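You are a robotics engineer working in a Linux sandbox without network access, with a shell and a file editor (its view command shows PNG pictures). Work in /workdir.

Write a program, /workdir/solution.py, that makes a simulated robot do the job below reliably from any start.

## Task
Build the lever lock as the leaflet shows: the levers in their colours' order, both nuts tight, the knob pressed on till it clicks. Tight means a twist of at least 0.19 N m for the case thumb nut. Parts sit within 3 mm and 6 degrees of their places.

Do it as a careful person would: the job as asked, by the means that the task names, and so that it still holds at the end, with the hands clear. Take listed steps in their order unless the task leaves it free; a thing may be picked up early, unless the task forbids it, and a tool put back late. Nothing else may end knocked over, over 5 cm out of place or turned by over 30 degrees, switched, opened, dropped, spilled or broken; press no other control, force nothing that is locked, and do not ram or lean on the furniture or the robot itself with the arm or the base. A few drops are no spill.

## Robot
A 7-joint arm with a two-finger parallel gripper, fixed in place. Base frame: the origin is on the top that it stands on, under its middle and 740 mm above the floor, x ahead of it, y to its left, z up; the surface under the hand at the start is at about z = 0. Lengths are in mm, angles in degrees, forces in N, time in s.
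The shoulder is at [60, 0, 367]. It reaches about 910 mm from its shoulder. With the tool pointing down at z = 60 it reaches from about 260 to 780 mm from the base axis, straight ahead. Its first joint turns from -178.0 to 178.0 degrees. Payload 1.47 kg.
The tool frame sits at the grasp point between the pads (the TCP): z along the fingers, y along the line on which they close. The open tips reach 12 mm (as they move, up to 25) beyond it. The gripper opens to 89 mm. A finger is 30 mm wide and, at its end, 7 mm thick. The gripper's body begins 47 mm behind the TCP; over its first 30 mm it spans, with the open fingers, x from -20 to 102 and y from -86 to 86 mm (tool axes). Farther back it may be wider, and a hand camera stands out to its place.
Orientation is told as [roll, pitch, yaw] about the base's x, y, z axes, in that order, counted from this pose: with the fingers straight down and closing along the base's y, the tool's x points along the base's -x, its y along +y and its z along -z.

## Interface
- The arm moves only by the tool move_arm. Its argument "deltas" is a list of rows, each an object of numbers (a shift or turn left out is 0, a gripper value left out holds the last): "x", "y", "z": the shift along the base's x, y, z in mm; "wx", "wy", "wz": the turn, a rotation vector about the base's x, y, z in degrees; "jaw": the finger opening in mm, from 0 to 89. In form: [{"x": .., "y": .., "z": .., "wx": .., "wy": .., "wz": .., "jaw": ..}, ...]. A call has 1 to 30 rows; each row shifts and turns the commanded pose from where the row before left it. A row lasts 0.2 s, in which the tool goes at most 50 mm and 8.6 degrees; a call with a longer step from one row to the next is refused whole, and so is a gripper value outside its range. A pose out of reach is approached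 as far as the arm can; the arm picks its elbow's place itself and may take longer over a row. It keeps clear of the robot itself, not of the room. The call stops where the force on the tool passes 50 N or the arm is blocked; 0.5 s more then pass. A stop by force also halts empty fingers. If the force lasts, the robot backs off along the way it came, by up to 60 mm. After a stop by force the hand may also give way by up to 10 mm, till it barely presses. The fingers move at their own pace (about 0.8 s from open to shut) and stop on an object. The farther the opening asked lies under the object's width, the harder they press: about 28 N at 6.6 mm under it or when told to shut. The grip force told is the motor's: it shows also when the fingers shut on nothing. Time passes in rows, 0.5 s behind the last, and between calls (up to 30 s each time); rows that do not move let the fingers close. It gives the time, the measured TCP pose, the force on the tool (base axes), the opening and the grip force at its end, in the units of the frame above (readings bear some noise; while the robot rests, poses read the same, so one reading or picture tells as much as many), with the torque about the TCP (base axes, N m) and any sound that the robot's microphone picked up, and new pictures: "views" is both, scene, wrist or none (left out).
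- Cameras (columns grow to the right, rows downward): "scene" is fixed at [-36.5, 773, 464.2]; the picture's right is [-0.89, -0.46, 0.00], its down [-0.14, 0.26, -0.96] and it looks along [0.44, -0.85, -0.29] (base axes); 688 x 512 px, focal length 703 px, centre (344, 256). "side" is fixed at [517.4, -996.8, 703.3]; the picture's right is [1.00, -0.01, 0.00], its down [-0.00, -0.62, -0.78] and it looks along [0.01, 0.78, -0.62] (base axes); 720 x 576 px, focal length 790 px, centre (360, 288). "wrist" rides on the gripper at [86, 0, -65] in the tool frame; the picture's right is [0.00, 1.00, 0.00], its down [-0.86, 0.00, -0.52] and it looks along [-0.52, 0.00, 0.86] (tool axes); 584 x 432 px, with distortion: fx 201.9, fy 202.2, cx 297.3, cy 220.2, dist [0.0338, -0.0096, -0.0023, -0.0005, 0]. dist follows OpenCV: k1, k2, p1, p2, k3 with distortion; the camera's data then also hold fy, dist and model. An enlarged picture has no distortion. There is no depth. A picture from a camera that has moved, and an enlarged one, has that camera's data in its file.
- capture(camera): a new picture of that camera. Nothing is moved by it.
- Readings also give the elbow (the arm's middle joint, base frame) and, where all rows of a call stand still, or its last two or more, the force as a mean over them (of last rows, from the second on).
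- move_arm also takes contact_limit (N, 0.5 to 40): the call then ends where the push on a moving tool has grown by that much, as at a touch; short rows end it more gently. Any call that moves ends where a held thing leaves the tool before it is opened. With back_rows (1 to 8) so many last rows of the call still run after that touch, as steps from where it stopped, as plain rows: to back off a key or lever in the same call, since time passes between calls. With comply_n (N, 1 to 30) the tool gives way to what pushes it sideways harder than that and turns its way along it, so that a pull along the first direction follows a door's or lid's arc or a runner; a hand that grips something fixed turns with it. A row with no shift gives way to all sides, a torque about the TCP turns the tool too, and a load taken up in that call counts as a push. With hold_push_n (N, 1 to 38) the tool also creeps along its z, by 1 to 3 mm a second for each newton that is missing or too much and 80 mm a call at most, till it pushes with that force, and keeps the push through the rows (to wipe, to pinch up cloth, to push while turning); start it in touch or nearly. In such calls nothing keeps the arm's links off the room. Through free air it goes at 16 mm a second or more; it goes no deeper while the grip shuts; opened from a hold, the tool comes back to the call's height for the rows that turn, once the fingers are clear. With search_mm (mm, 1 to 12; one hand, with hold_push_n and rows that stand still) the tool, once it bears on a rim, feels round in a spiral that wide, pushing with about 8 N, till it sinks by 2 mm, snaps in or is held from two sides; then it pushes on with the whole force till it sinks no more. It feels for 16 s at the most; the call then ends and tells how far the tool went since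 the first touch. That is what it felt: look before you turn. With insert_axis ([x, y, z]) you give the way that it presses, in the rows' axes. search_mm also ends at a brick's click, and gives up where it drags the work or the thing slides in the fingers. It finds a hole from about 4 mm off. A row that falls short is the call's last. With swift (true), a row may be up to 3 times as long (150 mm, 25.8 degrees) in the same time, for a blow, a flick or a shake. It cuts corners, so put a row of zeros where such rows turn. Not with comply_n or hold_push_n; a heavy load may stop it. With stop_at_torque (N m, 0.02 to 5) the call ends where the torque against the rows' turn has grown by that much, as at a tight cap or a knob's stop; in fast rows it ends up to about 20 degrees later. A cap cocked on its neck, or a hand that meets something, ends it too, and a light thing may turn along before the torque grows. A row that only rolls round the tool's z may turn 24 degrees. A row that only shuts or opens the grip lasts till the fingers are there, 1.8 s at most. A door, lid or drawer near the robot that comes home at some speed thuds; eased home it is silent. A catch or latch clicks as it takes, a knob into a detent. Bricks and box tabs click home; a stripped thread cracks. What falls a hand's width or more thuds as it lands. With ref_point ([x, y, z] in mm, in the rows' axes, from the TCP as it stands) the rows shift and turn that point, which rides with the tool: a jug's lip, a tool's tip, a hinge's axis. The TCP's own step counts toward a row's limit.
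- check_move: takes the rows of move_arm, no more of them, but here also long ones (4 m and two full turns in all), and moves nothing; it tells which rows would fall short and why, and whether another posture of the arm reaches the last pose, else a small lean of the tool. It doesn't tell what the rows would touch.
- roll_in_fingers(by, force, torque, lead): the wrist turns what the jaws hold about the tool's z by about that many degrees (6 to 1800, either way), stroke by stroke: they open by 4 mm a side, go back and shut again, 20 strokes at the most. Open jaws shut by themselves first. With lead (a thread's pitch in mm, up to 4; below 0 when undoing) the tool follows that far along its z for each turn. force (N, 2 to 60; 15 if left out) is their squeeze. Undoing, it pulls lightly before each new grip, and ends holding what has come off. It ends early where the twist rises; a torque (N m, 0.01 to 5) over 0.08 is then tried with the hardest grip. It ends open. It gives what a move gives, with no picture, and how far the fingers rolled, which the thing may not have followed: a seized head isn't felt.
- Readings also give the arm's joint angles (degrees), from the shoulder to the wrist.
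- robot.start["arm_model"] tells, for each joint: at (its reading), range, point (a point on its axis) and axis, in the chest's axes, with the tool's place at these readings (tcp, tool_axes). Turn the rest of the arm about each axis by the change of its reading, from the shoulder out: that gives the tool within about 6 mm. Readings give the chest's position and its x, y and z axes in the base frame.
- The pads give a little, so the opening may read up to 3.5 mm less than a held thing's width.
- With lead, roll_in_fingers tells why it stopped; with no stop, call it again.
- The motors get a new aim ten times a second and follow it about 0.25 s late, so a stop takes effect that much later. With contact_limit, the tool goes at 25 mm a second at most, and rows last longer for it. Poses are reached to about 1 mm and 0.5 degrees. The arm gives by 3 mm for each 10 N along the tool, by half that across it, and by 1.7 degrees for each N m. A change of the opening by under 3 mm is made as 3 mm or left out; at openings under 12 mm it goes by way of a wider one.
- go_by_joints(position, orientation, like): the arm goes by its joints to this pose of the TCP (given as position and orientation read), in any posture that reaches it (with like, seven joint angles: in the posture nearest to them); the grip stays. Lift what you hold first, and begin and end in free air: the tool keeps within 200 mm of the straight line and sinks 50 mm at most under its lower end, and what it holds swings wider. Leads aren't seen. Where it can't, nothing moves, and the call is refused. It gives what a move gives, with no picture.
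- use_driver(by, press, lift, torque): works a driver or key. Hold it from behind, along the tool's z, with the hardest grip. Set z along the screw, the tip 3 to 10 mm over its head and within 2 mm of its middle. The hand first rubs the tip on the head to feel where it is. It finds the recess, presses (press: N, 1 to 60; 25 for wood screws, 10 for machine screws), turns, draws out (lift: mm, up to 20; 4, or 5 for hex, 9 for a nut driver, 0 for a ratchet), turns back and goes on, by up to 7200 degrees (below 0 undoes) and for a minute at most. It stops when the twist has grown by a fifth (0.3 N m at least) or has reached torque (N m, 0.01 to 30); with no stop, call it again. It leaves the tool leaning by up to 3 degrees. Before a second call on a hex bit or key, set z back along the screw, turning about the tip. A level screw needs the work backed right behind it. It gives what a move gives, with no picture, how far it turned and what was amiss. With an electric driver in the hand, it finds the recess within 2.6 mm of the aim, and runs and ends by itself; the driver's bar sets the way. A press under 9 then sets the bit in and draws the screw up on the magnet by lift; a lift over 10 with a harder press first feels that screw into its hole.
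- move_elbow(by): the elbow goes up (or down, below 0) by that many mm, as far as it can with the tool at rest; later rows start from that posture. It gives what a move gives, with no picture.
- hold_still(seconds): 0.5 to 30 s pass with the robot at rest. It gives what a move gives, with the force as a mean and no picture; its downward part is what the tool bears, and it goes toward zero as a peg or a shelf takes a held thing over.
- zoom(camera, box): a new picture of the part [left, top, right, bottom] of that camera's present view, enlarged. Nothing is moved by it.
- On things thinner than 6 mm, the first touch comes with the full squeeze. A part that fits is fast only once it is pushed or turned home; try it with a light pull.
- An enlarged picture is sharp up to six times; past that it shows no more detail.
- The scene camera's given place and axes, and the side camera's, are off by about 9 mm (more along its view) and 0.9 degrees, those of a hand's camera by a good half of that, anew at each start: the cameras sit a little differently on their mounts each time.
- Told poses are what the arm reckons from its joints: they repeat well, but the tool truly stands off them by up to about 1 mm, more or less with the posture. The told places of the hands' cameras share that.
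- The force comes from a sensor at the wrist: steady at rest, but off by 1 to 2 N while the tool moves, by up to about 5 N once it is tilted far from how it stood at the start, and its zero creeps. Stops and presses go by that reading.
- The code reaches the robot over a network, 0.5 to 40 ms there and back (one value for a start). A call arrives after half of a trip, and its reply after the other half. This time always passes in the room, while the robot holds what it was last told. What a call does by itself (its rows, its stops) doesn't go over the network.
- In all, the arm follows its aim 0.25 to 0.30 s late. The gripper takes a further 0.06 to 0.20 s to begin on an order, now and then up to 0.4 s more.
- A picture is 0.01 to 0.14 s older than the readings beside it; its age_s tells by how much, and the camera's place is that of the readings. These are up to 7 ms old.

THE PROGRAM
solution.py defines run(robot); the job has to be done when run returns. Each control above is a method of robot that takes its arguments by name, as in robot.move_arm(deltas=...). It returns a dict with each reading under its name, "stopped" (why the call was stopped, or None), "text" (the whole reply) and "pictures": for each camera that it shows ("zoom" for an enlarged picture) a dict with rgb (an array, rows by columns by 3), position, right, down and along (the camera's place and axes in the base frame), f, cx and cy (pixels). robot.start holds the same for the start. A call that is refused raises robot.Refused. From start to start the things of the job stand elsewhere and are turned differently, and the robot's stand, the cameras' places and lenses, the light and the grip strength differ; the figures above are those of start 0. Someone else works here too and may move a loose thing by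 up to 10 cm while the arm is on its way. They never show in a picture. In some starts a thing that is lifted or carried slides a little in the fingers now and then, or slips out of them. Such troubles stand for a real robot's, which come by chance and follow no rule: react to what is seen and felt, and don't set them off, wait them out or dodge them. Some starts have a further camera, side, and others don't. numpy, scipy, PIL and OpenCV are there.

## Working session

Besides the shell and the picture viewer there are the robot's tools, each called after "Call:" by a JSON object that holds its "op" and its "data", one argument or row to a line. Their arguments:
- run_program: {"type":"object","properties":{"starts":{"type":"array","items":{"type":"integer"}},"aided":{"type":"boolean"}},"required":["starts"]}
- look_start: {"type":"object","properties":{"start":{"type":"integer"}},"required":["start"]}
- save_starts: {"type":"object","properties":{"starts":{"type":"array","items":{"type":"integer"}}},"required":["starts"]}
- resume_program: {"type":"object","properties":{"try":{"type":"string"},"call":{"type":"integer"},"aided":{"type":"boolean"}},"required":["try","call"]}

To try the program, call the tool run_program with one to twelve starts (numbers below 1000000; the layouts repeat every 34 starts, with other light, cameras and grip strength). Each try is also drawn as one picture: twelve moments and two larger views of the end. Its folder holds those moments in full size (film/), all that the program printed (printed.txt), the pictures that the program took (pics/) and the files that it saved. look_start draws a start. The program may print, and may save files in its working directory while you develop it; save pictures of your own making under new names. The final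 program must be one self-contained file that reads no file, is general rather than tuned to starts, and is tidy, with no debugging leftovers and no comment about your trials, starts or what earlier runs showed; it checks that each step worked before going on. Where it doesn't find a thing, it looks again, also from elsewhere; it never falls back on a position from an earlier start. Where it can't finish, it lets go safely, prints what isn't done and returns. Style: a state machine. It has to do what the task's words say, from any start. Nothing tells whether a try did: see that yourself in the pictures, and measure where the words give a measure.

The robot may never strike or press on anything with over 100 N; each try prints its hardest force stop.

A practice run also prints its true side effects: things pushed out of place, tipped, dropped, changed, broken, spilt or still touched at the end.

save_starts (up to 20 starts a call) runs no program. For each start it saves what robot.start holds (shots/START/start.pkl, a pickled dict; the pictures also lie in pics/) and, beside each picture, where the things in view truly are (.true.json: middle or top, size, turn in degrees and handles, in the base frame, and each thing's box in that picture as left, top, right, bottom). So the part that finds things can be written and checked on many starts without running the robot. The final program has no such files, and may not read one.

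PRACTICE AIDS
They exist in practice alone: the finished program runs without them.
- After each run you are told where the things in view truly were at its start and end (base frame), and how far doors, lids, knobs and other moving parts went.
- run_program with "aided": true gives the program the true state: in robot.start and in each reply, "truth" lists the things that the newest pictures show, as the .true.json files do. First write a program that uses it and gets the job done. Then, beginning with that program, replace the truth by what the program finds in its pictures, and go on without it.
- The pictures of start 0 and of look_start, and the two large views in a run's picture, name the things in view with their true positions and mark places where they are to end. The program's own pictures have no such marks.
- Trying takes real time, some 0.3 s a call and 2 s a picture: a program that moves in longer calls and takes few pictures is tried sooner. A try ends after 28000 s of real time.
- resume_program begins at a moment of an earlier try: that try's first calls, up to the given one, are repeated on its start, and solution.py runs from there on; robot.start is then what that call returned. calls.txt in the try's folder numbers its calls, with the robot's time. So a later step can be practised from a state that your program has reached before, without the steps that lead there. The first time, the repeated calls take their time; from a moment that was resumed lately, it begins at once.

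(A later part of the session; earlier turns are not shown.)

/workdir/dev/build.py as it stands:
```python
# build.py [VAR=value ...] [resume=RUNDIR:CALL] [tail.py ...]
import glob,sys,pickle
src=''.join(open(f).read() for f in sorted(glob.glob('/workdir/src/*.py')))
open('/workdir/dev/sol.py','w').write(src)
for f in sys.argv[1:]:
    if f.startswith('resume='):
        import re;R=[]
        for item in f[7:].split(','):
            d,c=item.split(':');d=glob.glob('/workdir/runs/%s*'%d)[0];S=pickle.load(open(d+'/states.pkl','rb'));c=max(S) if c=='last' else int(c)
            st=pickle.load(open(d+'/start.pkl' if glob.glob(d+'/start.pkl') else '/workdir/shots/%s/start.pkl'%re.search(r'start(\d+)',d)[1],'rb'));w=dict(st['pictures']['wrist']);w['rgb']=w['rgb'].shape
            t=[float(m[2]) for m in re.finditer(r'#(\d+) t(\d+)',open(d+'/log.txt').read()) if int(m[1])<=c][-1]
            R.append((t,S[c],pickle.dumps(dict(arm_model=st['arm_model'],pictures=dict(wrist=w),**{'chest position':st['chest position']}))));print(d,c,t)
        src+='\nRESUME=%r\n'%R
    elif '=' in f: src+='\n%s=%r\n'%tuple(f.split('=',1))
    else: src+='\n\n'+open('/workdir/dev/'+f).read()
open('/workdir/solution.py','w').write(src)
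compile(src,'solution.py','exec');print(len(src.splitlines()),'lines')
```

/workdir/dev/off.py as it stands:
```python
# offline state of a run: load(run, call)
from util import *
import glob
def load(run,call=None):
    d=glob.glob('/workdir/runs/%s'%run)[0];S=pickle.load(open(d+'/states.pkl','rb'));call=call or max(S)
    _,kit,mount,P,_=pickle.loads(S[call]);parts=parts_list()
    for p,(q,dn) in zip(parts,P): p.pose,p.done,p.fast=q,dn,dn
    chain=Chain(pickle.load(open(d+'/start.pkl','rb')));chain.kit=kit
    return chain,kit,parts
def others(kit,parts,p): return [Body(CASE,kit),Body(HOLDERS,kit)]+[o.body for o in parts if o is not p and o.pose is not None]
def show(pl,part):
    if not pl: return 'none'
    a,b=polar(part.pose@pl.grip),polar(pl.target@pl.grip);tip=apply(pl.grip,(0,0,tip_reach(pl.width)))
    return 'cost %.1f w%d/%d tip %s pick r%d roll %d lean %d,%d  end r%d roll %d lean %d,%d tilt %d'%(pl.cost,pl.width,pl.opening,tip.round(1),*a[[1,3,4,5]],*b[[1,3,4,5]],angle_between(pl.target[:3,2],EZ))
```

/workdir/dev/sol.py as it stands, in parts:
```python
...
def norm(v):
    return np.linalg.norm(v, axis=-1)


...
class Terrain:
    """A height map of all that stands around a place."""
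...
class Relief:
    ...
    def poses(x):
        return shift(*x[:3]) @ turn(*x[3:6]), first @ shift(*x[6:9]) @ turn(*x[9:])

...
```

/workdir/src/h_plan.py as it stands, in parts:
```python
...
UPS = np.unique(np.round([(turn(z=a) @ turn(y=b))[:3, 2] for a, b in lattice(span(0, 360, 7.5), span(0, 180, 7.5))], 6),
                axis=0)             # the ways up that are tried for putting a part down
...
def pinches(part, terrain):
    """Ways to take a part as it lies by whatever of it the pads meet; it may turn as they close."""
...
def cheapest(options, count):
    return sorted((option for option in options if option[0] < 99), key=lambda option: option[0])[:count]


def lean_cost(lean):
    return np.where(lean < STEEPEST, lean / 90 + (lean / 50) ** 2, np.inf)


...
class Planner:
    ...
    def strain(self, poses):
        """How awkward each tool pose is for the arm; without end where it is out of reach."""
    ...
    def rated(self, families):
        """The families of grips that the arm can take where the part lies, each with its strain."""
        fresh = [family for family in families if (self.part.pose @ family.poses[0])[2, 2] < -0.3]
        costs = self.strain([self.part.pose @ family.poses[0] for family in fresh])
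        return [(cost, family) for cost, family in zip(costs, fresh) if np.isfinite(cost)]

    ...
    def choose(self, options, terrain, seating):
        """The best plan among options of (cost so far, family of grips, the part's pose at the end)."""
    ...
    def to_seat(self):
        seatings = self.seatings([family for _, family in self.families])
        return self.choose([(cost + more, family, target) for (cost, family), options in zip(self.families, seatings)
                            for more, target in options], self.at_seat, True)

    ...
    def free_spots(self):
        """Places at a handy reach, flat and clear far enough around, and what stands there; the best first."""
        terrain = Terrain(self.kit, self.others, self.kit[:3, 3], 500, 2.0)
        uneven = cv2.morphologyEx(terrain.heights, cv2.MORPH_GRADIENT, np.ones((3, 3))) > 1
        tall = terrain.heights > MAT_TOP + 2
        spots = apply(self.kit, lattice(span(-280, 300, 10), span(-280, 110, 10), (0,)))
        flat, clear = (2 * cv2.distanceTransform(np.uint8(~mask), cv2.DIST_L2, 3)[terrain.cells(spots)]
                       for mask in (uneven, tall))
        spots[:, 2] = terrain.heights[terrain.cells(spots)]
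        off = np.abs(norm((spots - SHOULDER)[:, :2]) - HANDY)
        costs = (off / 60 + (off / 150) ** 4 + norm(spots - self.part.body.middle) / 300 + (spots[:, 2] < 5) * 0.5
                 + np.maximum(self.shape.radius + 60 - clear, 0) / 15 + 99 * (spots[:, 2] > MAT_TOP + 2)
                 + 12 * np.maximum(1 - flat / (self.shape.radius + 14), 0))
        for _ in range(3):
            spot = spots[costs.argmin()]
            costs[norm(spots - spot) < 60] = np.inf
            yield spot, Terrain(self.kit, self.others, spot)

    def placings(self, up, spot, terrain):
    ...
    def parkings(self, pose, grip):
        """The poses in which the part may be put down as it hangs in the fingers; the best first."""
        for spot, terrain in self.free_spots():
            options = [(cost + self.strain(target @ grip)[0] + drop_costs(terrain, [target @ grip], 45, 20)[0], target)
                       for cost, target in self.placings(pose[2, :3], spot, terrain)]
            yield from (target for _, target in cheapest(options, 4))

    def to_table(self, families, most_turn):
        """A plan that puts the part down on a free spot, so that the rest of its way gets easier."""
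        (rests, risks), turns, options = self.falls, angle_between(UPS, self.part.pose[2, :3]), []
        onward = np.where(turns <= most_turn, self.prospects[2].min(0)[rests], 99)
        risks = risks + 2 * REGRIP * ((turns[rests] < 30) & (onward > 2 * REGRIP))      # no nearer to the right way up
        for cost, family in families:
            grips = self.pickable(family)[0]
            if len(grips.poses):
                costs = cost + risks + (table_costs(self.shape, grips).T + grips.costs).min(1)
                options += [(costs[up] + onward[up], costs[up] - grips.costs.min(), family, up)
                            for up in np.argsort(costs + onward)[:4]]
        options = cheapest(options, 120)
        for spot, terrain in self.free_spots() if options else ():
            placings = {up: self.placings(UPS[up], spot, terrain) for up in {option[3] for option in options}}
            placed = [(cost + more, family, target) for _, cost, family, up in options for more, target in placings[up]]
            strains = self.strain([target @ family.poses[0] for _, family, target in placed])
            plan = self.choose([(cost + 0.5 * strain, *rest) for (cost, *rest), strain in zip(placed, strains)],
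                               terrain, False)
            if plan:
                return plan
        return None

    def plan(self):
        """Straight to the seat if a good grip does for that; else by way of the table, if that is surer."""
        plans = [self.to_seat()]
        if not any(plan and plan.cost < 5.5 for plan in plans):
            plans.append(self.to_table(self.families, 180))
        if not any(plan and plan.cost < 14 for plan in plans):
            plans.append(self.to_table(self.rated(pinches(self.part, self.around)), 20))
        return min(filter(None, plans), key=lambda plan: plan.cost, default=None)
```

```bash
cd /workdir; dev/E <<'E'
sub('src/h_plan.py','''        """Places at a handy reach, flat and clear far enough around, and what stands there; the best first."""''',
'''        """Places at a handy reach, flat and clear far enough around, with their costs and what stands there."""''',
'''        for _ in range(3):
            spot = spots[costs.argmin()]
            costs[norm(spots - spot) < 60] = np.inf
            yield spot, Terrain(self.kit, self.others, spot)
''','''        costs -= costs.min()
        for _ in range(6):
            cost, spot = costs.min(), spots[costs.argmin()]
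            costs[norm(spots - spot) < 60] = np.inf
            yield cost, spot, Terrain(self.kit, self.others, spot)
''','''        for spot, terrain in self.free_spots():
            options = [(cost + self.strain''','''        for _, spot, terrain in islice(self.free_spots(), 3):
            options = [(cost + self.strain''')
cut('src/h_plan.py','        options = cheapest(options, 120)','    def plan(self):','''        options, best = cheapest(options, 120), None
        for extra, spot, terrain in self.free_spots() if options else ():
            if best and best.cost < options[0][0] + 0.5 * extra + 3.5:
                break
            placings = {up: self.placings(UPS[up], spot, terrain) for up in {option[3] for option in options}}
            placed = [(cost + more, family, target) for _, cost, family, up in options for more, target in placings[up]]
            strains = self.strain([target @ family.poses[0] for _, family, target in placed])
            best = best_of(best, self.choose([(cost + 0.5 * (strain + extra), *rest)
                                              for (cost, *rest), strain in zip(placed, strains)], terrain, False))
        return best

''')
cut('src/h_plan.py','        plans = [self.to_seat()]',None,'''        best = self.to_seat()
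        if not best or best.cost > 5.5:
            best = best_of(best, self.to_table(self.families, 180))
        if not best or best.cost > 14:
            best = best_of(best, self.to_table(self.rated(pinches(self.part, self.around)), 20))
        return best
''')
sub('src/h_plan.py','def lean_cost(lean):','''def best_of(*plans):
    return min(filter(None, plans), key=lambda plan: plan.cost, default=None)


def lean_cost(lean):''')
E
python3 dev/build.py; cd dev; time python3 p2.py 1 10 red; python3 p2.py 2 10 blue
```

```text
2309 lines
ok  red r396 up[-0.  0. -1.] T[ 0.  0. -1.] c35.9 L0>0 j14 2s | T[0.9 0.  0.4] c24.6 L60>52 j93 2s | seat c2.8 L0>0 j19 0s
ok  red r306 up[0. 0. 1.] seat c4.0 L9>9 j14 0s
ok  red r372 up[ 0. -0. -1.] T[ 0.  0. -1.] c36.9 L10>10 j15 2s | T[0.9 0.  0.4] c24.6 L60>52 j93 2s | seat c2.8 L0>0 j19 0s
ok  red r379 up[-0.  0.  1.] seat c3.3 L0>0 j11 0s
ok  red r729 up[ 0. -0. -1.] T[ 0.  0. -1.] c36.2 L0>0 j29 2s | T[0.9 0.  0.4] c24.6 L60>52 j71 3s | seat c2.8 L0>0 j15 0s
ok  red r517 up[ 0.  0. -1.] T[ 0.  0. -1.] c36.9 L0>0 j19 3s | T[0.9 0.  0.4] c24.6 L60>52 j71 3s | seat c2.8 L0>0 j15 0s
ok  red r335 up[-0. -0. -1.] T[1.  0.  0.3] c25.9 L40>64 j62 2s | seat c2.8 L0>0 j23 0s
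BAD red r726 up[-0.  0.  1.] NONE
ok  red r628 up[-0. -0.  1.] seat c3.0 L0>0 j27 0s
ok  red r310 up[-0. -0. -1.] T[ 0.  0. -1.] c37.1 L10>10 j13 2s | T[0.9 0.  0.4] c24.6 L60>52 j72 2s | seat c2.8 L0>0 j27 0s
ok  blue r420 up[-0.  0. -1.] T[ 0.  0. -1.] c36.9 L0>0 j9 3s | T[0.9 0.  0.4] c24.6 L60>52 j71 3s | seat c2.8 L0>0 j17 0s
ok  blue r718 up[-0. -0. -1.] T[1.  0.  0.3] c25.8 L50>54 j29 1s | seat c2.8 L0>0 j24 0s
ok  blue r573 up[-0. -0. -1.] T[ 0.  0. -1.] c36.1 L0>0 j28 2s | T[1.  0.  0.3] c26.1 L50>54 j68 2s | seat c2.8 L0>0 j19 0s
ok  blue r462 up[ 0.  0. -1.] T[ 0.  0. -1.] c35.7 L0>0 j18 2s | T[0.9 0.  0.4] c24.6 L60>52 j93 2s | seat c2.8 L0>0 j19 0s
ok  blue r693 up[-0.  0. -1.] T[ 0.  0. -1.] c35.6 L0>0 j41 4s ref1 | T[0.9 0.  0.4] c24.4 L60>52 j81 2s | seat c2.8 L0>0 j24 0s
ok  blue r601 up[-0. -0.  1.] seat c5.3 L9>10 j10 0s
ok  blue r331 up[-0.  0. -1.] T[ 0.  0. -1.] c37.7 L10>10 j15 3s | T[0.9 0.  0.4] c24.6 L60>52 j71 3s | seat c2.8 L0>0 j17 0s
BAD blue r734 up[ 0. -0. -1.] NONE
ok  blue r321 up[-0.  0.  1.] seat c4.9 L10>9 j7 0s
ok  blue r268 up[-0.  0.  1.] seat c4.1 L10>9 j13 0s
real	0m31.419s
user	0m41.508s
sys	0m0.415s
```

```bash
cd /workdir/dev; (python3 p2.py 3 4 dead follower curtain latch keep > o1.txt 2>&1 &  python3 p2.py 4 4 cover first spindle knob key > o2.txt 2>&1; wait); cut -c1-210 o1.txt o2.txt
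```

```text
ok  dead r645 up[-0. -1.  0.] T[ 0.  -0.7  0.7] c17.1 L0>45 j45 5s | seat c2.8 L0>0 j19 1s
ok  dead r498 up[ 0. -0.  1.] seat c5.0 L10>10 j14 1s
ok  dead r437 up[-0. -1. -0.] T[ 0.  -0.7  0.7] c17.1 L9>45 j28 4s | seat c2.8 L0>0 j24 1s
ok  dead r314 up[-0. -1.  0.] T[ 0.  -0.7  0.7] c17.5 L10>45 j15 3s | seat c2.8 L0>0 j28 1s
ok  follower r754 up[ 0.1 -1.   0. ] T[ 0. -1.  0.] c18.5 L12>10 j45 3s | seat c6.1 L60>29 j18 4s
ok  follower r518 up[-1.   0.1 -0. ] T[-0.3  0.   1. ] c10.2 L40>35 j54 3s | seat c1.0 L0>0 j18 1s
ok  follower r393 up[ 0.7 -0.7  0. ] T[ 0.4 -0.2  0.9] c13.4 L14>60 j26 2s | seat c1.0 L0>0 j19 1s
ok  follower r644 up[ 0. -0.  1.] seat c1.2 L0>0 j23 1s
ok  curtain r639 up[-0.  0. -1.] seat c1.6 L0>0 j22 1s
ok  curtain r252 up[-1.   0.3 -0. ] T[-0.1  0.  -1. ] c10.4 L29>52 j35 5s | seat c1.6 L0>0 j22 1s
ok  curtain r523 up[-0.  0.  1.] seat c1.3 L0>0 j23 1s
ok  curtain r289 up[-0.2  1.  -0. ] T[-0.1  0.3  1. ] c11.7 L30>44 j38 4s | seat c1.3 L0>0 j22 1s
ok  latch r272 up[-0. -0.  1.] seat c2.6 L10>9 j15 1s
ok  latch r311 up[-0. -0.  1.] seat c3.1 L10>9 j9 0s
ok  latch r336 up[-0. -1. -0.] T[ 0.  -0.7  0.7] c17.3 L11>45 j22 3s | seat c1.9 L0>0 j15 1s
ok  latch r690 up[-0. -1. -0.] T[ 0.  -0.7  0.7] c17.4 L9>45 j35 3s | seat c2.0 L0>0 j13 1s
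ok  keep r707 up[-0.  0. -1.] T[ 0.  0. -1.] c23.6 L1>0 j27 16s | T[ 0. -1.  0.] c21.2 L30>60 j71 21s | seat c6.2 L59>30 j34 4s
ok  keep r667 up[-0.  0. -1.] T[ 0.   1.  -0.1] c21.0 L50>32 j30 18s | seat c6.4 L60>29 j61 4s
ok  keep r767 up[ 1. -0. -0.] T[ 1.   0.  -0.1]* c34.1 L45>43 j36 1s | T[ 0.1 -1.   0. ] c16.9 L40>42 j23 3s | seat c6.1 L60>30 j35 4s
ok  keep r537 up[ 1.  0. -0.] T[0.6 0.  0.8] c17.3 L0>52 j28 3s | seat c2.3 L0>0 j27 0s
BAD cover r598 up[-0. -0. -1.] NONE
ok  cover r644 up[ 0. -0.  1.] seat c3.1 L19>19 j9 1s ref1
ok  cover r304 up[-0. -0.  1.] seat c1.3 L10>9 j18 1s
BAD cover r716 up[-0.  0. -1.] NONE
ok  first r607 up[-1.   0.1 -0. ] T[-0.6  0.   0.8] c10.0 L30>22 j20 3s | seat c1.0 L0>0 j26 1s
ok  first r673 up[-0. -0. -1.] T[ 1.   0.3 -0.1] c22.5 L20>62 j58 5s | T[0.6 0.2 0.8] c10.1 L29>22 j34 3s | seat c1.0 L0>0 j27 1s
ok  first r302 up[-0.  0.  1.] seat c3.0 L0>0 j0 1s
ok  first r424 up[-0.  0. -1.] T[ 0.9  0.5 -0.1] c23.4 L19>62 j22 7s | T[0.5 0.3 0.8] c10.1 L29>22 j51 3s | seat c1.0 L0>0 j26 1s
ok  spindle r784 up[-0.9 -0.5  0. ] T[-0.9 -0.5 -0.1]* c22.1 L29>21 j19 4s | seat c6.6 L59>29 j71 3s
ok  spindle r353 up[0.4 0.9 0. ] T[0.8 0.6 0.1] c19.0 L9>23 j16 4s | seat c8.4 L29>59 j45 3s
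ok  spindle r664 up[-1.   0.2  0. ] T[-1.   0.3 -0. ] c18.7 L5>0 j28 5s | seat c7.7 L38>50 j21 3s
ok  spindle r457 up[ 1.  -0.2  0. ] seat c8.1 L38>50 j41 3s
ok  knob r332 up[ 0. -0. -1.] T[ 0.5 -0.9  0.1] c14.7 L39>57 j49 7s | seat c3.9 L32>39 j33 1s
ok  knob r674 up[ 0.7 -0.7  0. ] seat c4.7 L47>39 j35 1s
ok  knob r687 up[ 0.  -1.   0.3] T[ 0.  -1.   0.3] c9.1 L2>4 j23 4s | seat c3.9 L42>29 j38 1s
ok  knob r414 up[0.6 0.8 0.3] seat c3.9 L42>30 j52 1s
ok  key r263 up[ 0. -1. -0.] T[ 0. -1.  0.] c18.6 L19>19 j22 3s | seat c6.8 L30>59 j29 2s
ok  key r629 up[ 0. -1.  0.] seat c6.8 L30>60 j40 2s
ok  key r525 up[ 0.9 -0.4  0. ] seat c5.1 L44>49 j90 1s
ok  key r517 up[ 0. -1. -0.] seat c6.9 L30>59 j24 2s
```

```bash
cd /workdir; python3 dev/build.py t_log.py t_drop.py; cd runs; for d in 00* 01* 02[0-8]*; do rm -rf $d/film $d/pics; done; du -sh .; df -h /workdir | tail -1
```

```text
2436 lines
1.1G	.
/dev/vda        252G  2.7G   79G   4% /
```

Call:
{"op": "run_program", "data": {
  "starts": [50,53,55,56,57,60],
  "aided": true
}}

```text
start 50: the program ran to its end; ended at 2644 s after 2079 calls; force stops 0; side effects: none; picture: runs/037_start50/film.png
truly, at the start (base frame, mm): dead bolt middle [317.0, -58.0, 31.0], turned 45.0 degrees; red lock lever middle [340.0, 110.0, 21.0], turned -45.0 degrees; yellow lock lever middle [258.0, 28.0, 21.0], turned -45.0 degrees; green lock lever middle [381.0, 151.0, 21.0], turned -45.0 degrees; blue lock lever middle [217.0, -13.0, 21.0], turned -45.0 degrees; white lock lever middle [299.0, 69.0, 21.0], turned -45.0 degrees; key curtain middle [559.0, -280.0, 23.0], turned 116.0 degrees; latch follower middle [583.0, -315.0, 25.0], turned -45.0 degrees; latch bolt middle [401.0, 30.0, 20.0],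 turned 99.0 degrees; bolt keep middle [549.0, -394.0, 27.0], turned 71.0 degrees; clear lock cover middle [698.0, -224.0, 27.0], turned -45.0 degrees; knob spindle middle [428.0, -223.0, 41.0], turned -45.0 degrees; bit key middle [474.0, -269.0, 53.0], turned -45.0 degrees; case thumb nut middle [401.0, -307.0, 7.0], turned -29.0 degrees; case thumb nut middle [364.0, -144.0, 18.0], turned -109.0 degrees; door knob middle [648.0, -329.0, 33.0], turned 101.0 degrees
truly, at the end (base frame, mm): dead bolt middle [484.0, -141.0, 46.0], turned -45.0 degrees; red lock lever middle [467.0, -125.0, 38.0], turned -45.0 degrees; yellow lock lever middle [467.0, -125.0, 41.0], turned -45.0 degrees; green lock lever middle [467.0, -125.0, 44.0], turned -45.0 degrees; blue lock lever middle [467.0, -125.0, 47.0], turned -45.0 degrees; white lock lever middle [467.0, -125.0, 50.0], turned -45.0 degrees; key curtain middle [493.0, -112.0, 45.0], turned -44.0 degrees; latch follower middle [470.0, -57.0, 47.0], turned -46.0 degrees; latch bolt middle [528.0, -105.0, 42.0], turned -45.0 degrees; bolt keep middle [545.0, -170.0, 45.0], turned -45.0 degrees; clear lock cover middle [480.0, -105.0, 68.0], turned -45.0 degrees; knob spindle middle [476.0, -51.0, 62.0], turned -47.0 degrees; bit key middle [489.0, -132.0, 78.0], turned 3.0 degrees; case thumb nut middle [521.0, -138.0, 72.0], turned 51.0 degrees; case thumb nut middle [418.0, -85.0, 72.0], turned -119.0 degrees; door knob middle [476.0, -51.0, 90.0], turned 135.0 degrees
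SKIPPED key
kit [481.0 -105.3 -0.0] -45.3
The lock is built.

start 53: the program ran to its end; ended at 3771 s after 3491 calls; force stops 0; side effects: none; picture: runs/037_start53/film.png
truly, at the start (base frame, mm): dead bolt middle [317.0, -199.0, 31.0], turned 45.0 degrees; red lock lever middle [340.0, -32.0, 21.0], turned -45.0 degrees; yellow lock lever middle [258.0, -114.0, 21.0], turned -45.0 degrees; green lock lever middle [381.0, 9.0, 21.0], turned -45.0 degrees; blue lock lever middle [217.0, -155.0, 21.0], turned -45.0 degrees; white lock lever middle [299.0, -73.0, 21.0], turned -45.0 degrees; key curtain middle [548.0, -414.0, 23.0], turned -45.0 degrees; latch follower middle [605.0, -457.0, 25.0], turned 124.0 degrees; latch bolt middle [398.0, -88.0, 20.0], turned 31.0 degrees; bolt keep middle [528.0, -560.0, 15.0], turned -111.0 degrees; clear lock cover middle [698.0, -366.0, 27.0], turned -45.0 degrees; knob spindle middle [428.0, -364.0, 41.0], turned -45.0 degrees; bit key middle [474.0, -410.0, 53.0], turned -45.0 degrees; case thumb nut middle [380.0, -308.0, 18.0], turned 68.0 degrees; case thumb nut middle [337.0, -364.0, 7.0], turned -79.0 degrees; door knob middle [643.0, -488.0, 33.0], turned -45.0 degrees
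truly, at the end (base frame, mm): dead bolt middle [483.0, -284.0, 46.0], turned -45.0 degrees; red lock lever middle [465.0, -268.0, 38.0], turned -47.0 degrees; yellow lock lever middle [466.0, -268.0, 41.0], turned -47.0 degrees; green lock lever middle [464.0, -269.0, 44.0], turned -51.0 degrees; blue lock lever middle [464.0, -269.0, 47.0], turned -51.0 degrees; white lock lever middle [404.0, -177.0, 34.0], turned -45.0 degrees; key curtain middle [505.0, -279.0, 44.0], turned 24.0 degrees; latch follower middle [469.0, -199.0, 47.0], turned -46.0 degrees; latch bolt middle [526.0, -246.0, 42.0], turned -45.0 degrees; bolt keep middle [544.0, -312.0, 45.0], turned -45.0 degrees; clear lock cover middle [479.0, -246.0, 68.0], turned -45.0 degrees; knob spindle middle [475.0, -194.0, 62.0], turned 44.0 degrees; bit key middle [492.0, -254.0, 75.0], turned -45.0 degrees; case thumb nut middle [417.0, -227.0, 72.0], turned -178.0 degrees; case thumb nut middle [520.0, -280.0, 72.0], turned 114.0 degrees; door knob middle [475.0, -193.0, 90.0], turned 37.0 degrees
SKIPPED white lever
SKIPPED curtain
kit [479.7 -246.2 0.2] -44.9
The lock is built.

start 55: the program ran to its end; ended at 1980 s after 1553 calls; force stops 0; side effects: none; picture: runs/037_start55/film.png
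truly, at the start (base frame, mm): dead bolt middle [387.0, -58.0, 31.0], turned 45.0 degrees; red lock lever middle [411.0, 110.0, 21.0], turned -45.0 degrees; yellow lock lever middle [329.0, 28.0, 21.0], turned -45.0 degrees; green lock lever middle [452.0, 151.0, 21.0], turned -45.0 degrees; blue lock lever middle [288.0, -13.0, 21.0], turned -45.0 degrees; white lock lever middle [370.0, 69.0, 21.0], turned -45.0 degrees; key curtain middle [612.0, -428.0, 12.0], turned -36.0 degrees; latch follower middle [738.0, -429.0, 8.0], turned 77.0 degrees; latch bolt middle [552.0, 51.0, 20.0], turned -28.0 degrees; bolt keep middle [548.0, -361.0, 16.0], turned -137.0 degrees; clear lock cover middle [769.0, -224.0, 27.0], turned -45.0 degrees; knob spindle middle [499.0, -223.0, 41.0], turned -45.0 degrees; bit key middle [544.0, -269.0, 53.0], turned -45.0 degrees; case thumb nut middle [462.0, -286.0, 7.0], turned -24.0 degrees; case thumb nut middle [422.0, -155.0, 18.0], turned 97.0 degrees; door knob middle [692.0, -324.0, 33.0], turned -73.0 degrees
truly, at the end (base frame, mm): dead bolt middle [554.0, -142.0, 46.0], turned -45.0 degrees; red lock lever middle [538.0, -125.0, 38.0], turned -45.0 degrees; yellow lock lever middle [538.0, -126.0, 41.0], turned -45.0 degrees; green lock lever middle [538.0, -126.0, 44.0], turned -45.0 degrees; blue lock lever middle [538.0, -125.0, 47.0], turned -46.0 degrees; white lock lever middle [538.0, -125.0, 50.0], turned -45.0 degrees; key curtain middle [564.0, -113.0, 45.0], turned -44.0 degrees; latch follower middle [541.0, -57.0, 47.0], turned -44.0 degrees; latch bolt middle [599.0, -104.0, 42.0], turned -45.0 degrees; bolt keep middle [616.0, -170.0, 45.0], turned -45.0 degrees; clear lock cover middle [552.0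, -105.0, 68.0], turned -45.0 degrees; knob spindle middle [547.0, -51.0, 62.0], turned -44.0 degrees; bit key middle [565.0, -113.0, 75.0], turned -45.0 degrees; case thumb nut middle [592.0, -138.0, 72.0], turned 76.0 degrees; case thumb nut middle [489.0, -85.0, 72.0], turned -103.0 degrees; door knob middle [547.0, -51.0, 90.0], turned -129.0 degrees
kit [550.3 -105.7 -0.2] -45.1
The lock is built.

start 56: the program ran to its end; ended at 2732 s after 2341 calls; force stops 0; side effects: none; picture: runs/037_start56/film.png
truly, at the start (base frame, mm): dead bolt middle [281.0, -23.0, 31.0], turned 45.0 degrees; red lock lever middle [305.0, 145.0, 21.0], turned -45.0 degrees; yellow lock lever middle [223.0, 63.0, 21.0], turned -45.0 degrees; green lock lever middle [346.0, 186.0, 21.0], turned -45.0 degrees; blue lock lever middle [182.0, 22.0, 21.0], turned -45.0 degrees; white lock lever middle [264.0, 104.0, 21.0], turned -45.0 degrees; key curtain middle [513.0, -237.0, 23.0], turned -45.0 degrees; latch follower middle [548.0, -279.0, 25.0], turned -45.0 degrees; latch bolt middle [389.0, 85.0, 20.0], turned 45.0 degrees; bolt keep middle [483.0, -385.0, 15.0], turned 52.0 degrees; clear lock cover middle [663.0, -189.0, 27.0], turned -45.0 degrees; knob spindle middle [392.0, -187.0, 41.0], turned -45.0 degrees; bit key middle [438.0, -233.0, 53.0], turned -45.0 degrees; case thumb nut middle [227.0, -211.0, 7.0], turned 177.0 degrees; case thumb nut middle [288.0, -80.0, 18.0], turned 70.0 degrees; door knob middle [608.0, -311.0, 33.0], turned -45.0 degrees
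truly, at the end (base frame, mm): dead bolt middle [447.0, -106.0, 46.0], turned -45.0 degrees; red lock lever middle [379.0, 9.0, 23.0], turned -106.0 degrees; yellow lock lever middle [431.0, -90.0, 38.0], turned -45.0 degrees; green lock lever middle [431.0, -90.0, 41.0], turned -45.0 degrees; blue lock lever middle [431.0, -90.0, 44.0], turned -45.0 degrees; white lock lever middle [431.0, -91.0, 47.0], turned -45.0 degrees; key curtain middle [457.0, -77.0, 45.0], turned -43.0 degrees; latch follower middle [433.0, -22.0, 47.0], turned -47.0 degrees; latch bolt middle [492.0, -70.0, 42.0], turned -45.0 degrees; bolt keep middle [509.0, -135.0, 45.0], turned -45.0 degrees; clear lock cover middle [444.0, -70.0, 68.0], turned -45.0 degrees; knob spindle middle [439.0, -17.0, 62.0], turned -47.0 degrees; bit key middle [456.0, -78.0, 75.0], turned -42.0 degrees; case thumb nut middle [485.0, -103.0, 72.0], turned -1.0 degrees; case thumb nut middle [382.0, -50.0, 72.0], turned -138.0 degrees; door knob middle [439.0, -17.0, 90.0], turned -16.0 degrees
SKIPPED red lever
kit [444.5 -69.6 -0.1] -45.0
The lock is built.

start 57: the program ran to its end; ended at 10413 s after 9113 calls; force stops 3, the hardest at 58 N; side effects: none; picture: runs/037_start57/film.png
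truly, at the start (base frame, mm): dead bolt middle [246.0, -199.0, 31.0], turned 45.0 degrees; red lock lever middle [269.0, -32.0, 21.0], turned -45.0 degrees; yellow lock lever middle [187.0, -114.0, 21.0], turned -45.0 degrees; green lock lever middle [310.0, 9.0, 21.0], turned -45.0 degrees; blue lock lever middle [146.0, -155.0, 21.0], turned -45.0 degrees; white lock lever middle [228.0, -73.0, 21.0], turned -45.0 degrees; key curtain middle [482.0, -571.0, 12.0], turned 171.0 degrees; latch follower middle [553.0, -560.0, 25.0], turned -25.0 degrees; latch bolt middle [354.0, -92.0, 20.0], turned 45.0 degrees; bolt keep middle [365.0, -503.0, 16.0], turned 179.0 degrees; clear lock cover middle [627.0, -366.0, 27.0], turned -45.0 degrees; knob spindle middle [357.0, -364.0, 41.0], turned -45.0 degrees; bit key middle [403.0, -410.0, 53.0], turned -45.0 degrees; case thumb nut middle [172.0, -354.0, 7.0], turned 45.0 degrees; case thumb nut middle [268.0, -408.0, 7.0], turned -132.0 degrees; door knob middle [595.0, -513.0, 33.0], turned -60.0 degrees
truly, at the end (base frame, mm): dead bolt middle [410.0, -352.0, 46.0], turned -50.0 degrees; red lock lever middle [397.0, -334.0, 39.0], turned -47.0 degrees; yellow lock lever middle [397.0, -334.0, 41.0], turned -46.0 degrees; green lock lever middle [390.0, -93.0, 12.0], turned 14.0 degrees; blue lock lever middle [397.0, -333.0, 44.0], turned -45.0 degrees; white lock lever middle [397.0, -334.0, 47.0], turned -46.0 degrees; key curtain middle [423.0, -323.0, 45.0], turned -50.0 degrees; latch follower middle [403.0, -266.0, 47.0], turned -50.0 degrees; latch bolt middle [407.0, -458.0, 20.0], turned -49.0 degrees; bolt keep middle [552.0, -231.0, 25.0], turned -37.0 degrees; clear lock cover middle [470.0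, -192.0, 23.0], turned -41.0 degrees; knob spindle middle [350.0, -428.0, 41.0], turned -49.0 degrees; bit key middle [394.0, -481.0, 53.0], turned -48.0 degrees; case thumb nut middle [322.0, -477.0, 13.0], turned 122.0 degrees; case thumb nut middle [181.0, -479.0, 7.0], turned -65.0 degrees; door knob middle [452.0, -505.0, 38.0], turned -126.0 degrees
SKIPPED green lever
SKIPPED latch bolt
SKIPPED keep
SKIPPED cover
SKIPPED first nut
SKIPPED second nut
SKIPPED spindle
SKIPPED knob
SKIPPED key
kit [410.2 -246.8 0.1] -44.9
The lock is built.

start 60: the program ran to its end; ended at 5581 s after 4906 calls; force stops 0; side effects: none; picture: runs/037_start60/film.png
truly, at the start (base frame, mm): dead bolt middle [387.0, -199.0, 31.0], turned 45.0 degrees; red lock lever middle [411.0, -32.0, 21.0], turned -45.0 degrees; yellow lock lever middle [329.0, -114.0, 21.0], turned -45.0 degrees; green lock lever middle [452.0, 9.0, 21.0], turned -45.0 degrees; blue lock lever middle [288.0, -155.0, 21.0], turned -45.0 degrees; white lock lever middle [370.0, -73.0, 21.0], turned -45.0 degrees; key curtain middle [619.0, -414.0, 23.0], turned -45.0 degrees; latch follower middle [633.0, -577.0, 14.0], turned -123.0 degrees; latch bolt middle [495.0, -92.0, 20.0], turned 45.0 degrees; bolt keep middle [525.0, -508.0, 16.0], turned 17.0 degrees; clear lock cover middle [769.0, -366.0, 27.0], turned -45.0 degrees; knob spindle middle [499.0, -364.0, 41.0], turned -45.0 degrees; bit key middle [544.0, -410.0, 53.0], turned -45.0 degrees; case thumb nut middle [476.0, -428.0, 7.0], turned 71.0 degrees; case thumb nut middle [388.0, -397.0, 7.0], turned -112.0 degrees; door knob middle [675.0, -448.0, 33.0], turned -69.0 degrees
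truly, at the end (base frame, mm): dead bolt middle [557.0, -285.0, 46.0], turned -45.0 degrees; red lock lever middle [541.0, -269.0, 38.0], turned -46.0 degrees; yellow lock lever middle [541.0, -268.0, 41.0], turned -45.0 degrees; blue lock lever middle [541.0, -268.0, 47.0], turned -46.0 degrees; white lock lever middle [542.0, -268.0, 50.0], turned -45.0 degrees; key curtain middle [568.0, -255.0, 45.0], turned -45.0 degrees; latch follower middle [544.0, -200.0, 47.0], turned -46.0 degrees; latch bolt middle [602.0, -249.0, 42.0], turned -46.0 degrees; bolt keep middle [620.0, -314.0, 45.0], turned -46.0 degrees; clear lock cover middle [556.0, -248.0, 69.0], turned -46.0 degrees; knob spindle middle [500.0, -365.0, 41.0], turned -45.0 degrees; bit key middle [546.0, -411.0, 53.0], turned -44.0 degrees; case thumb nut middle [413.0, -411.0, 7.0], turned 120.0 degrees; case thumb nut middle [595.0, -282.0, 72.0], turned 47.0 degrees; door knob middle [534.0, -191.0, 88.0], turned -6.0 degrees; rim lock case middle [566.0, -260.0, 43.0], turned -45.0 degrees
SKIPPED second nut
SKIPPED spindle
SKIPPED knob
SKIPPED key
kit [547.1 -247.5 -0.3] -44.7
The lock is built.
```

```bash
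cd /workdir; dev/S 037 | cut -c1-900
```

```text
037_start50 real 2961 dead:ep!153 epii red:ep!225 epi yellow:ep!288 epi green:ep!353 epi blue:ep!416 epi white:ep!479 ep!510 Seepi follow:ep!652 epTepii curtai:ep!749 epTepii latch:ep!851 epi keep:ep!919 epi cover:eep!1003 ep!1037 epi first :ep!1099 epTep!1158 epTepit second:ep!1329 epit spindl:ep!1457 epi knob:ep!1519 epik key:ep!1595 eSSeeSeeeee!2014 Se!2078 
037_start53 real 4181 dead:ep!100 epi red:ep!164 SSeepi yellow:ep!432 epi green:ep!496 epi blue:ep!560 epi white:ep!624 SSSSSSSSSee!1561  follow:ep!1576 epTepi curtai:ep!1666 ee!1709 Se!1771 Se!1833 Se!1895 Se!1957 Se!2019 Se!2081 Se!2143 Se!2205 Se!2275 S!2330  latch:ep!2344 epii keep:ep!2415 epTepi cover:ep!2504 epiiiii first :ep!2595 epTepTepit second:ep!2793 epiiiiit spindl:ep!2962 eSSSepi knob:ep!3340 epTepik key:ep!3439 epi
037_start55 real 2367 dead:ep!110 epi red:ep!172 epi yellow:ep!235 ep!266 Sep!335 Sepi green:eep!441 epi blue:ep!505 epi white:ep!569 epi follow:ep!633 epTepi curtai:ep!718 epTepi latch:ep!811 eepi keep:ep!882 epi cover:ep!946 epi first :ep!1008 epit second:ep!1151 epiitt spindl:ep!1330 epi knob:ep!1397 epTepik key:ep!1495 epie
037_start56 real 3153 dead:ep!105 epi red:ep!169 ep!205 SSSSSSSSep!928 Sep!1000 S!1061  yellow:ep!1076 epi green:ep!1139 epi blue:ep!1203 epi white:ep!1266 epi follow:ep!1331 epTepiii curtai:ep!1433 epTepi latch:ep!1519 epi keep:ep!1584 epTepi cover:ep!1668 epii first :ep!1740 epit second:ep!1881 epit spindl:ep!2025 epi knob:ep!2088 epik key:ep!2162 eSepiii
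037_start57 real 10441 dead:ep!101 epTepi red:ep!187 epi yellow:ep!249 Sepi green:ep!378 ep!415 e!443 Se!504 Se!565 Se!627 Se!690 Se!751 Se!812 Se!874 Se!936 Se!998 S!1054  blue:ep!1071 epi white:ep!1135 ep!1170 PT!1174 PTeepTepi follow:ep!1275 epTepTepi curtai:ep!1385 epi latch:eSep!1559 epTeepiiiiiiiiiiiiiiiiiiiiii!1642 P!1796 P!1799 P!1802 P!1805 P!1808 P!1811 P!1814 P!1817 P!1820 P!1823 PTeep!1875 Se!1984 Se!2069 Se!2150 Se!2244 Sep!2332 S!2414  keep:ep!2428 eSeep!2652 Sep!2742 epieSeeeSe!3162  cover:SSSSeeSSep!3914 epieeS!4090  first :ep!4101 Sep!4201 Sep!4325 Sep!4431 Sep!4563 Sep!4672 Sep!4773 S!4777 S!4852 S!4856 S!4919 Sep!5010 Sep!5095 Sep!5199 Sep!5301 PTe!5343  second:ep!5358 SSS!5681 S!5757 Se!5827 S!5864 SeS!6057 S!6088 Se!6173 S!6210 See!6331 S!6337 SeSepTe!6576  spindl:eep!6617 Se!6687 Sep!6751 Se!6815 Sep!6898 Se!6963 Se!7024 Se!7101 Se!7162 Se!7231 Se!7299 S!7354  knob:
037_start60 real 6321 dead:ep!107 epTepi red:ep!196 epi yellow:ep!258 epi green:ep!323 epi blue:ep!387 epi white:ep!451 epi follow:ep!516 epi curtai:ep!581 epi latch:ep!644 epi keep:ep!709 e cover:ep!733 epi first :ep!795 epiit second:ep!936 Seep!1040 epTepTepiiiiiiiiiiiiiiiiiiiiii!1127 PTepiiiiiiiiiiiiiiiiiiiiii!1304 PTepiiiiiiiiiiiiiiiiiiiiii!1487 PTepiiiiiiiiiiiiiiiiiiiiii!1676 PTepiiiiiiiiiiiiiiiiiiiiii!1859 PTepiiiiiiiiiiiiiiiiiiiiii!2045 PTepiiiiiiiiiiiiiiiiiiiiii!2227 PT!2398  spindl:eSSSSSSeSSeSe!3428 S!3483  knob:ep!3497 Sep!3582 SepTepikekepikepikepikepikepikepikepik!4021  key:SSSSeeSSeep!4723 Se!4789 Se!4850 S!4905 
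```

```bash
cd /workdir; dev/L 037_start57 1440 1660 200 | grep -v miss | cut -c1-190 | awk 'NR<75'; grep -n "force on the tool passed\|passe" runs/037_start57/log.txt | cut -c1-220 | head; grep -n PUSHED runs/037_start57/log.txt | head
```

```text
== seated curtain call 1440 real 1630 mem 458
== next_part curtain call 1440 real 1630 mem 458
== inspect latch bolt call 1440 real 1630 mem 458
#1442 t1577 n10 d[-70.5 79.5 -0.2] -> [-98.2 32.0 114.8] F[0.1 0.3 -0.8] M[-0.03 0.05 0.01] w88.7 j[-61 14 34 141 -15 44 -86] 
#1445 t1584 n30 d[3.5 62.5 -10.0] -> [-140.3 78.2 105.5] F[0.3 0.2 -0.3] M[-0.02 0.06 0.0] w88.7 j[-32 4 14 158 -3 20 117] 
#1446 t1586 n6 d[-0.3 6.3 -1.0] -> [-144.3 82.1 104.7] F[-0.2 0.1 -0.6] M[-0.01 -0.01 0.0] w88.7 j[-29 3 13 160 -2 17 138] 
F80 best_fit latch bolt score 0.04 seen 587 moved [2.7 18.8 -2.4 94.7 -146.9 -3.6] at [-146.0 88.5 17.7] tilt 174.6
== seek latch bolt call 1447 real 1638 mem 458
#1449 t1588 n8 d[61.7 70.5 131.3] -> [-151.1 175.7 236.0] F[0.0 0.0 -0.7] M[0.0 0.02 0.0] w88.7 j[-27 -13 25 146 7 47 134] 
#1455 t1590 n7 d[-109.2 -48.8 -0.2] -> [-193.9 64.4 235.2] F[0.1 0.1 -0.5] M[-0.01 0.03 0.0] w88.7 j[-29 -36 16 164 12 52 131] 
#1461 t1593 n7 d[94.5 -82.1 0.1] -> [-68.8 72.2 234.5] F[0.0 0.5 -0.6] M[-0.06 0.01 0.0] w88.7 j[-39 -10 16 143 4 46 136] 
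V22
sight latch bolt 0.27@-45,141
#1467 t1609 n8 d[99.2 32.8 -121.1] -> [-21.9 165.6 113.9] F[-0.1 0.2 -0.7] M[-0.01 0.02 0.0] w88.7 j[-30 31 17 113 -10 54 144] 
#1470 t1616 n30 d[-30.9 -11.8 36.9] -> [-36.0 135.7 151.2] F[-0.1 0.1 -0.5] M[0.0 0.0 0.0] w88.7 j[-72 23 55 132 -30 41 -31] 
#1471 t1619 n9 d[-6.4 -2.1 -31.0] -> [-39.0 128.8 120.1] F[0.1 0.0 -0.5] M[0.01 0.03 -0.01] w88.7 j[-76 29 56 134 -43 36 -61] 
F81 best_fit latch bolt score 0.15 seen 557 moved [11.5 11.1 -24.0 -103.5 50.0 -19.4] at [-33.5 152.3 12.3] tilt 102.7
== survey latch bolt call 1472 real 1679 mem 458
#1474 t1622 n12 d[-243.4 -20.3 140.0] -> [-197.9 -57.4 259.7] F[0.1 -0.1 -0.5] M[0.02 0.03 0.0] w88.7 j[-168 72 133 164 -45 83 -57] 
#1479 t1623 move_e n0 d[0.0 0.0 0.0] by=250 -> [-197.6 -57.1 259.9] F[0.1 -0.1 -0.4] M[0.02 0.03 0.0] w88.7 j[-175 65 138 165 -39 77 -62]  out of reach, approached as far as the arm can:row 
#1481 t1626 n10 d[-145.6 -144.6 0.2] -> [-198.7 -262.8 259.7] F[-0.2 0.3 -0.9] M[-0.05 -0.02 0.0] w88.7 j[-175 100 120 148 -69 114 -35] 
#1486 t1627 move_e n0 d[0.0 0.0 0.0] by=250 -> [-198.6 -262.8 259.7] F[-0.1 0.2 -0.9] M[-0.03 0.0 -0.01] w88.7 j[-175 100 120 148 -69 114 -35]  out of reach, approached as far as the arm can
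#1488 t1629 n8 d[107.9 -125.2 0.1] -> [-33.9 -275.0 259.9] F[0.1 0.0 -0.8] M[0.01 0.03 0.0] w88.7 j[-145 90 111 123 -78 108 -41] 
#1493 t1631 move_e n0 d[0.0 0.0 0.0] by=250 -> [-33.8 -275.9 259.7] F[0.0 0.1 -0.8] M[-0.02 0.01 0.0] w88.7 j[-162 26 94 128 -31 58 -70] 
#1495 t1634 n10 d[164.0 143.9 0.0] -> [-19.2 -57.6 259.9] F[-0.2 0.0 -0.6] M[0.0 -0.02 0.0] w88.7 j[-147 25 108 135 -29 57 -71] 
#1501 t1636 n8 d[120.2 -105.5 0.1] -> [140.8 -48.1 260.0] F[-0.2 0.2 -0.4] M[-0.02 -0.02 0.0] w88.7 j[-91 36 60 99 -34 66 -71] 
#1506 t1638 move_e n0 d[0.0 0.0 0.0] by=250 -> [140.8 -47.7 260.0] F[0.2 0.4 -0.6] M[-0.05 0.03 0.0] w88.7 j[-73 25 35 100 -16 60 -82]  out of reach, approached as far as the arm can:row 1
#1508 t1640 n10 d[-162.2 -147.2 -0.0] -> [129.0 -266.9 259.9] F[0.1 0.4 -0.8] M[-0.06 0.02 0.0] w88.7 j[-85 27 25 94 -12 61 -85] 
#1514 t1643 n10 d[111.0 -84.6 -39.3] -> [267.4 -248.5 220.4] F[0.0 -0.2 -0.3] M[0.05 0.02 0.0] w88.7 j[-64 64 13 37 -12 80 -43] 
#1520 t1646 n10 d[83.4 108.5 17.8] -> [249.5 -113.1 238.3] F[-0.1 0.4 -0.6] M[-0.07 -0.01 0.0] w88.7 j[-58 33 11 93 -10 37 6] 
#1526 t1648 n7 d[64.1 65.6 21.6] -> [248.8 -21.0 260.4] F[0.0 -0.2 -0.4] M[0.03 0.01 0.0] w88.7 j[-48 46 13 62 -10 73 5] 
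V23
sight latch bolt 0.57@104,-82
sight keep 0.60@149,-213
sight cover 0.62@237,69 0.32@237,69
sight first nut 0.81@-92,-244 0.77@13,-213
sight spindle 0.53@46,-121 0.52@46,-121 0.38@177,159 0.28@-190,-411 0.28@200,165 0.26@83,-414
sight knob 0.63@319,-57
sight key 0.32@113,169 0.29@174,166
#1532 t1668 n12 d[-14.9 250.5 -150.8] -> [61.8 146.2 109.6] F[0.0 0.3 -0.8] M[-0.03 0.02 0.0] w88.7 j[-38 32 18 114 -16 36 11] 
#1535 t1674 n24 d[47.3 -61.1 7.7] -> [138.3 136.7 117.7] F[0.1 0.2 -1.2] M[-0.03 -0.02 -0.01] w88.7 j[-60 42 36 111 -52 23 -103] 
F82 best_fit latch bolt score 0.17 seen 393 moved [-1.8 0.3 2.5 8.7 -6.0 -3.9] at [112.1 169.8 14.3] tilt 90.0
#1538 t1676 n7 d[68.4 -57.0 -5.4] -> [226.7 144.1 111.7] F[-0.2 0.2 -0.8] M[-0.02 -0.01 0.0] w88.7 j[-47 64 37 62 -37 64 -122] 
#1540 t1677 move_e n0 d[0.0 0.0 0.0] by=250 -> [227.0 144.1 112.2] F[0.2 0.2 -1.0] M[-0.03 0.04 -0.01] w88.7 j[-39 60 22 63 -21 60 -129]  out of reach, approached as far as the arm can:row 1
#1542 t1684 n30 d[-18.0 43.0 39.0] -> [184.1 161.7 150.4] F[-0.1 0.0 -0.7] M[0.0 0.0 0.0] w88.7 j[-16 47 -12 78 10 56 45] 
#1543 t1686 n9 d[-4.0 8.6 -21.7] -> [175.5 165.7 129.1] F[0.0 0.2 -0.8] M[-0.03 0.02 0.0] w88.7 j[-10 49 -18 80 18 54 80] 
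F83 best_fit latch bolt score 0.19 seen 400 moved [-0.3 1.3 -0.4 -9.4 2.0 1.0] at [173.9 168.2 14.1] tilt 90.0
== next_part latch bolt call 1544 real 1744 mem 491
== inspect latch bolt call 1544 real 1744 mem 491
#1546 t1689 n9 d[-164.8 -105.2 -17.7] -> [132.4 -25.2 111.3] F[0.0 -0.1 -0.9] M[0.05 0.05 -0.01] w88.7 j[-22 48 -24 86 21 67 83] 
#1549 t1696 n30 d[-49.6 -29.0 -8.6] -> [118.2 -80.8 103.3] F[0.0 0.0 -1.0] M[0.02 0.03 0.0] w88.7 j[-56 35 11 109 -10 40 -90] 
#1550 t1698 n9 d[-10.5 -5.2 -1.8] -> [115.3 -91.6 101.3] F[-0.1 0.2 -0.7] M[-0.02 0.0 -0.01] w88.7 j[-64 34 18 112 -17 36 -125] 
F84 best_fit latch bolt score 0.61 seen 571 moved [-0.2 -0.0 -1.0 0.1 -0.1 0.0] at [104.4 -82.2 16.8] tilt 174.1
== choose_grip latch bolt call 1551 real 1753 mem 491
== approach latch bolt call 1551 real 1755 mem 491
plan TABLE cost 30.5 w20/28 tip [35.5 0.0 12.4] pick r564 roll -1 lean 0,4  end r517 roll 159 lean 48,18 tilt 127
#1553 t1708 n24 d[25.9 -12.2 -17.0] -> [141.8 -82.3 82.9] F[-0.2 0.4 -0.9] M[-0.04 -0.01 0.0] w27.9 j[-38 42 -9 100 9 44 -7] 
== pick latch bolt call 1554 real 1763 mem 491
#1555 t1709 n5 d[0.2 0.1 -16.1] c=4 -> [142.8 -81.7 67.3] F[-0.2 0.0 -1.0] M[0.02 0.0 0.0] w27.9 
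#1556 t1712 n12 d[-0.6 0.4 -25.1] c=3 -> [141.4 -82.4 41.6] F[0.0 0.0 -0.7] M[0.01 0.03 0.0] w27.9 j[-38 47 -8 99 10 40 -8] 
#1557 t1714 n1 d[0.0 0.0 0.0] -> [141.4 -82.4 41.7] F[-0.1 0.2 -0.3] M[-0.03 0.0 0.0] w20.1 
== lift latch bolt call 1557 real 1767 mem 491
#1558 t1716 n7 d[0.0 0.0 29.8] c=25 -> [140.7 -82.2 72.0] F[0.1 0.1 -2.2] M[-0.03 0.0 0.0] w20.1 j[-38 43 -9 100 9 42 -7] 
F85 fit_in_hand latch bolt score 0.65 seen 150 moved [-0.5 -0.0 0.1 -0.2 -0.1 0.1] at [103.0 -81.9 47.2] tilt 174.6
== carry latch bolt call 1559 real 1770 mem 491
DROP latch bolt row 11
#1561 t1719 n12 d[-95.3 -49.7 20.2] -> [108.9 -184.6 91.6] F[-0.1 0.3 -1.0] M[0.02 -0.02 -0.02] w29.2 j[-50 45 -17 94 36 63 40] 
#1562 t1720 n1 d[0.0 0.0 0.0] -> [108.9 -184.6 91.6] F[0.0 0.3 -1.0] M[0.02 -0.01 -0.02] w0.0 
!! FAILURE the latch bolt slipped
== recover latch bolt call 1562 real 1782 mem 491
== trace_fall latch bolt call 1562 real 1782 mem 491
#1563 t1721 n2 d[0.0 0.0 0.0] c=25 -> [108.9 -184.6 91.6] F[0.0 0.3 -1.0] M[0.02 -0.02 -0.01] w0.0 
== seek latch bolt call 1563 real 1782 mem 491
#1565 t1725 n10 d[15.2 141.3 144.0] -> [19.8 -74.5 235.6] F[-0.3 0.1 -0.7] M[0.0 -0.03 0.0] w88.7 j[-24 2 -21 131 1 48 47] 
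1890:    #1802 t1978 move_a n5 d[-19.3 -4.8 -9.9] -> [91.4 -263.8 95.2] F[2.2 2.3 -1.0] M[0.03 0.07 -0.04] w9.9 stopped in row 4: the force on the tool passed its limit at 58 N (the readings are from after the stop); the
1902:    #1808 t1983 move_a n5 d[-19.4 -4.5 -9.0] -> [91.0 -264.2 95.0] F[2.0 1.8 -1.6] M[0.03 0.06 -0.03] w9.9 stopped in row 4: the force on the tool passed its limit at 55 N (the readings are from after the stop); the
1914:    #1814 t1988 move_a n5 d[-19.5 -4.5 -7.1] -> [91.2 -265.0 94.3] F[1.7 1.4 -1.6] M[0.04 0.06 -0.03] w9.9 stopped in row 5: the force on the tool passed its limit at 50 N (the readings are from after the stop); the
```

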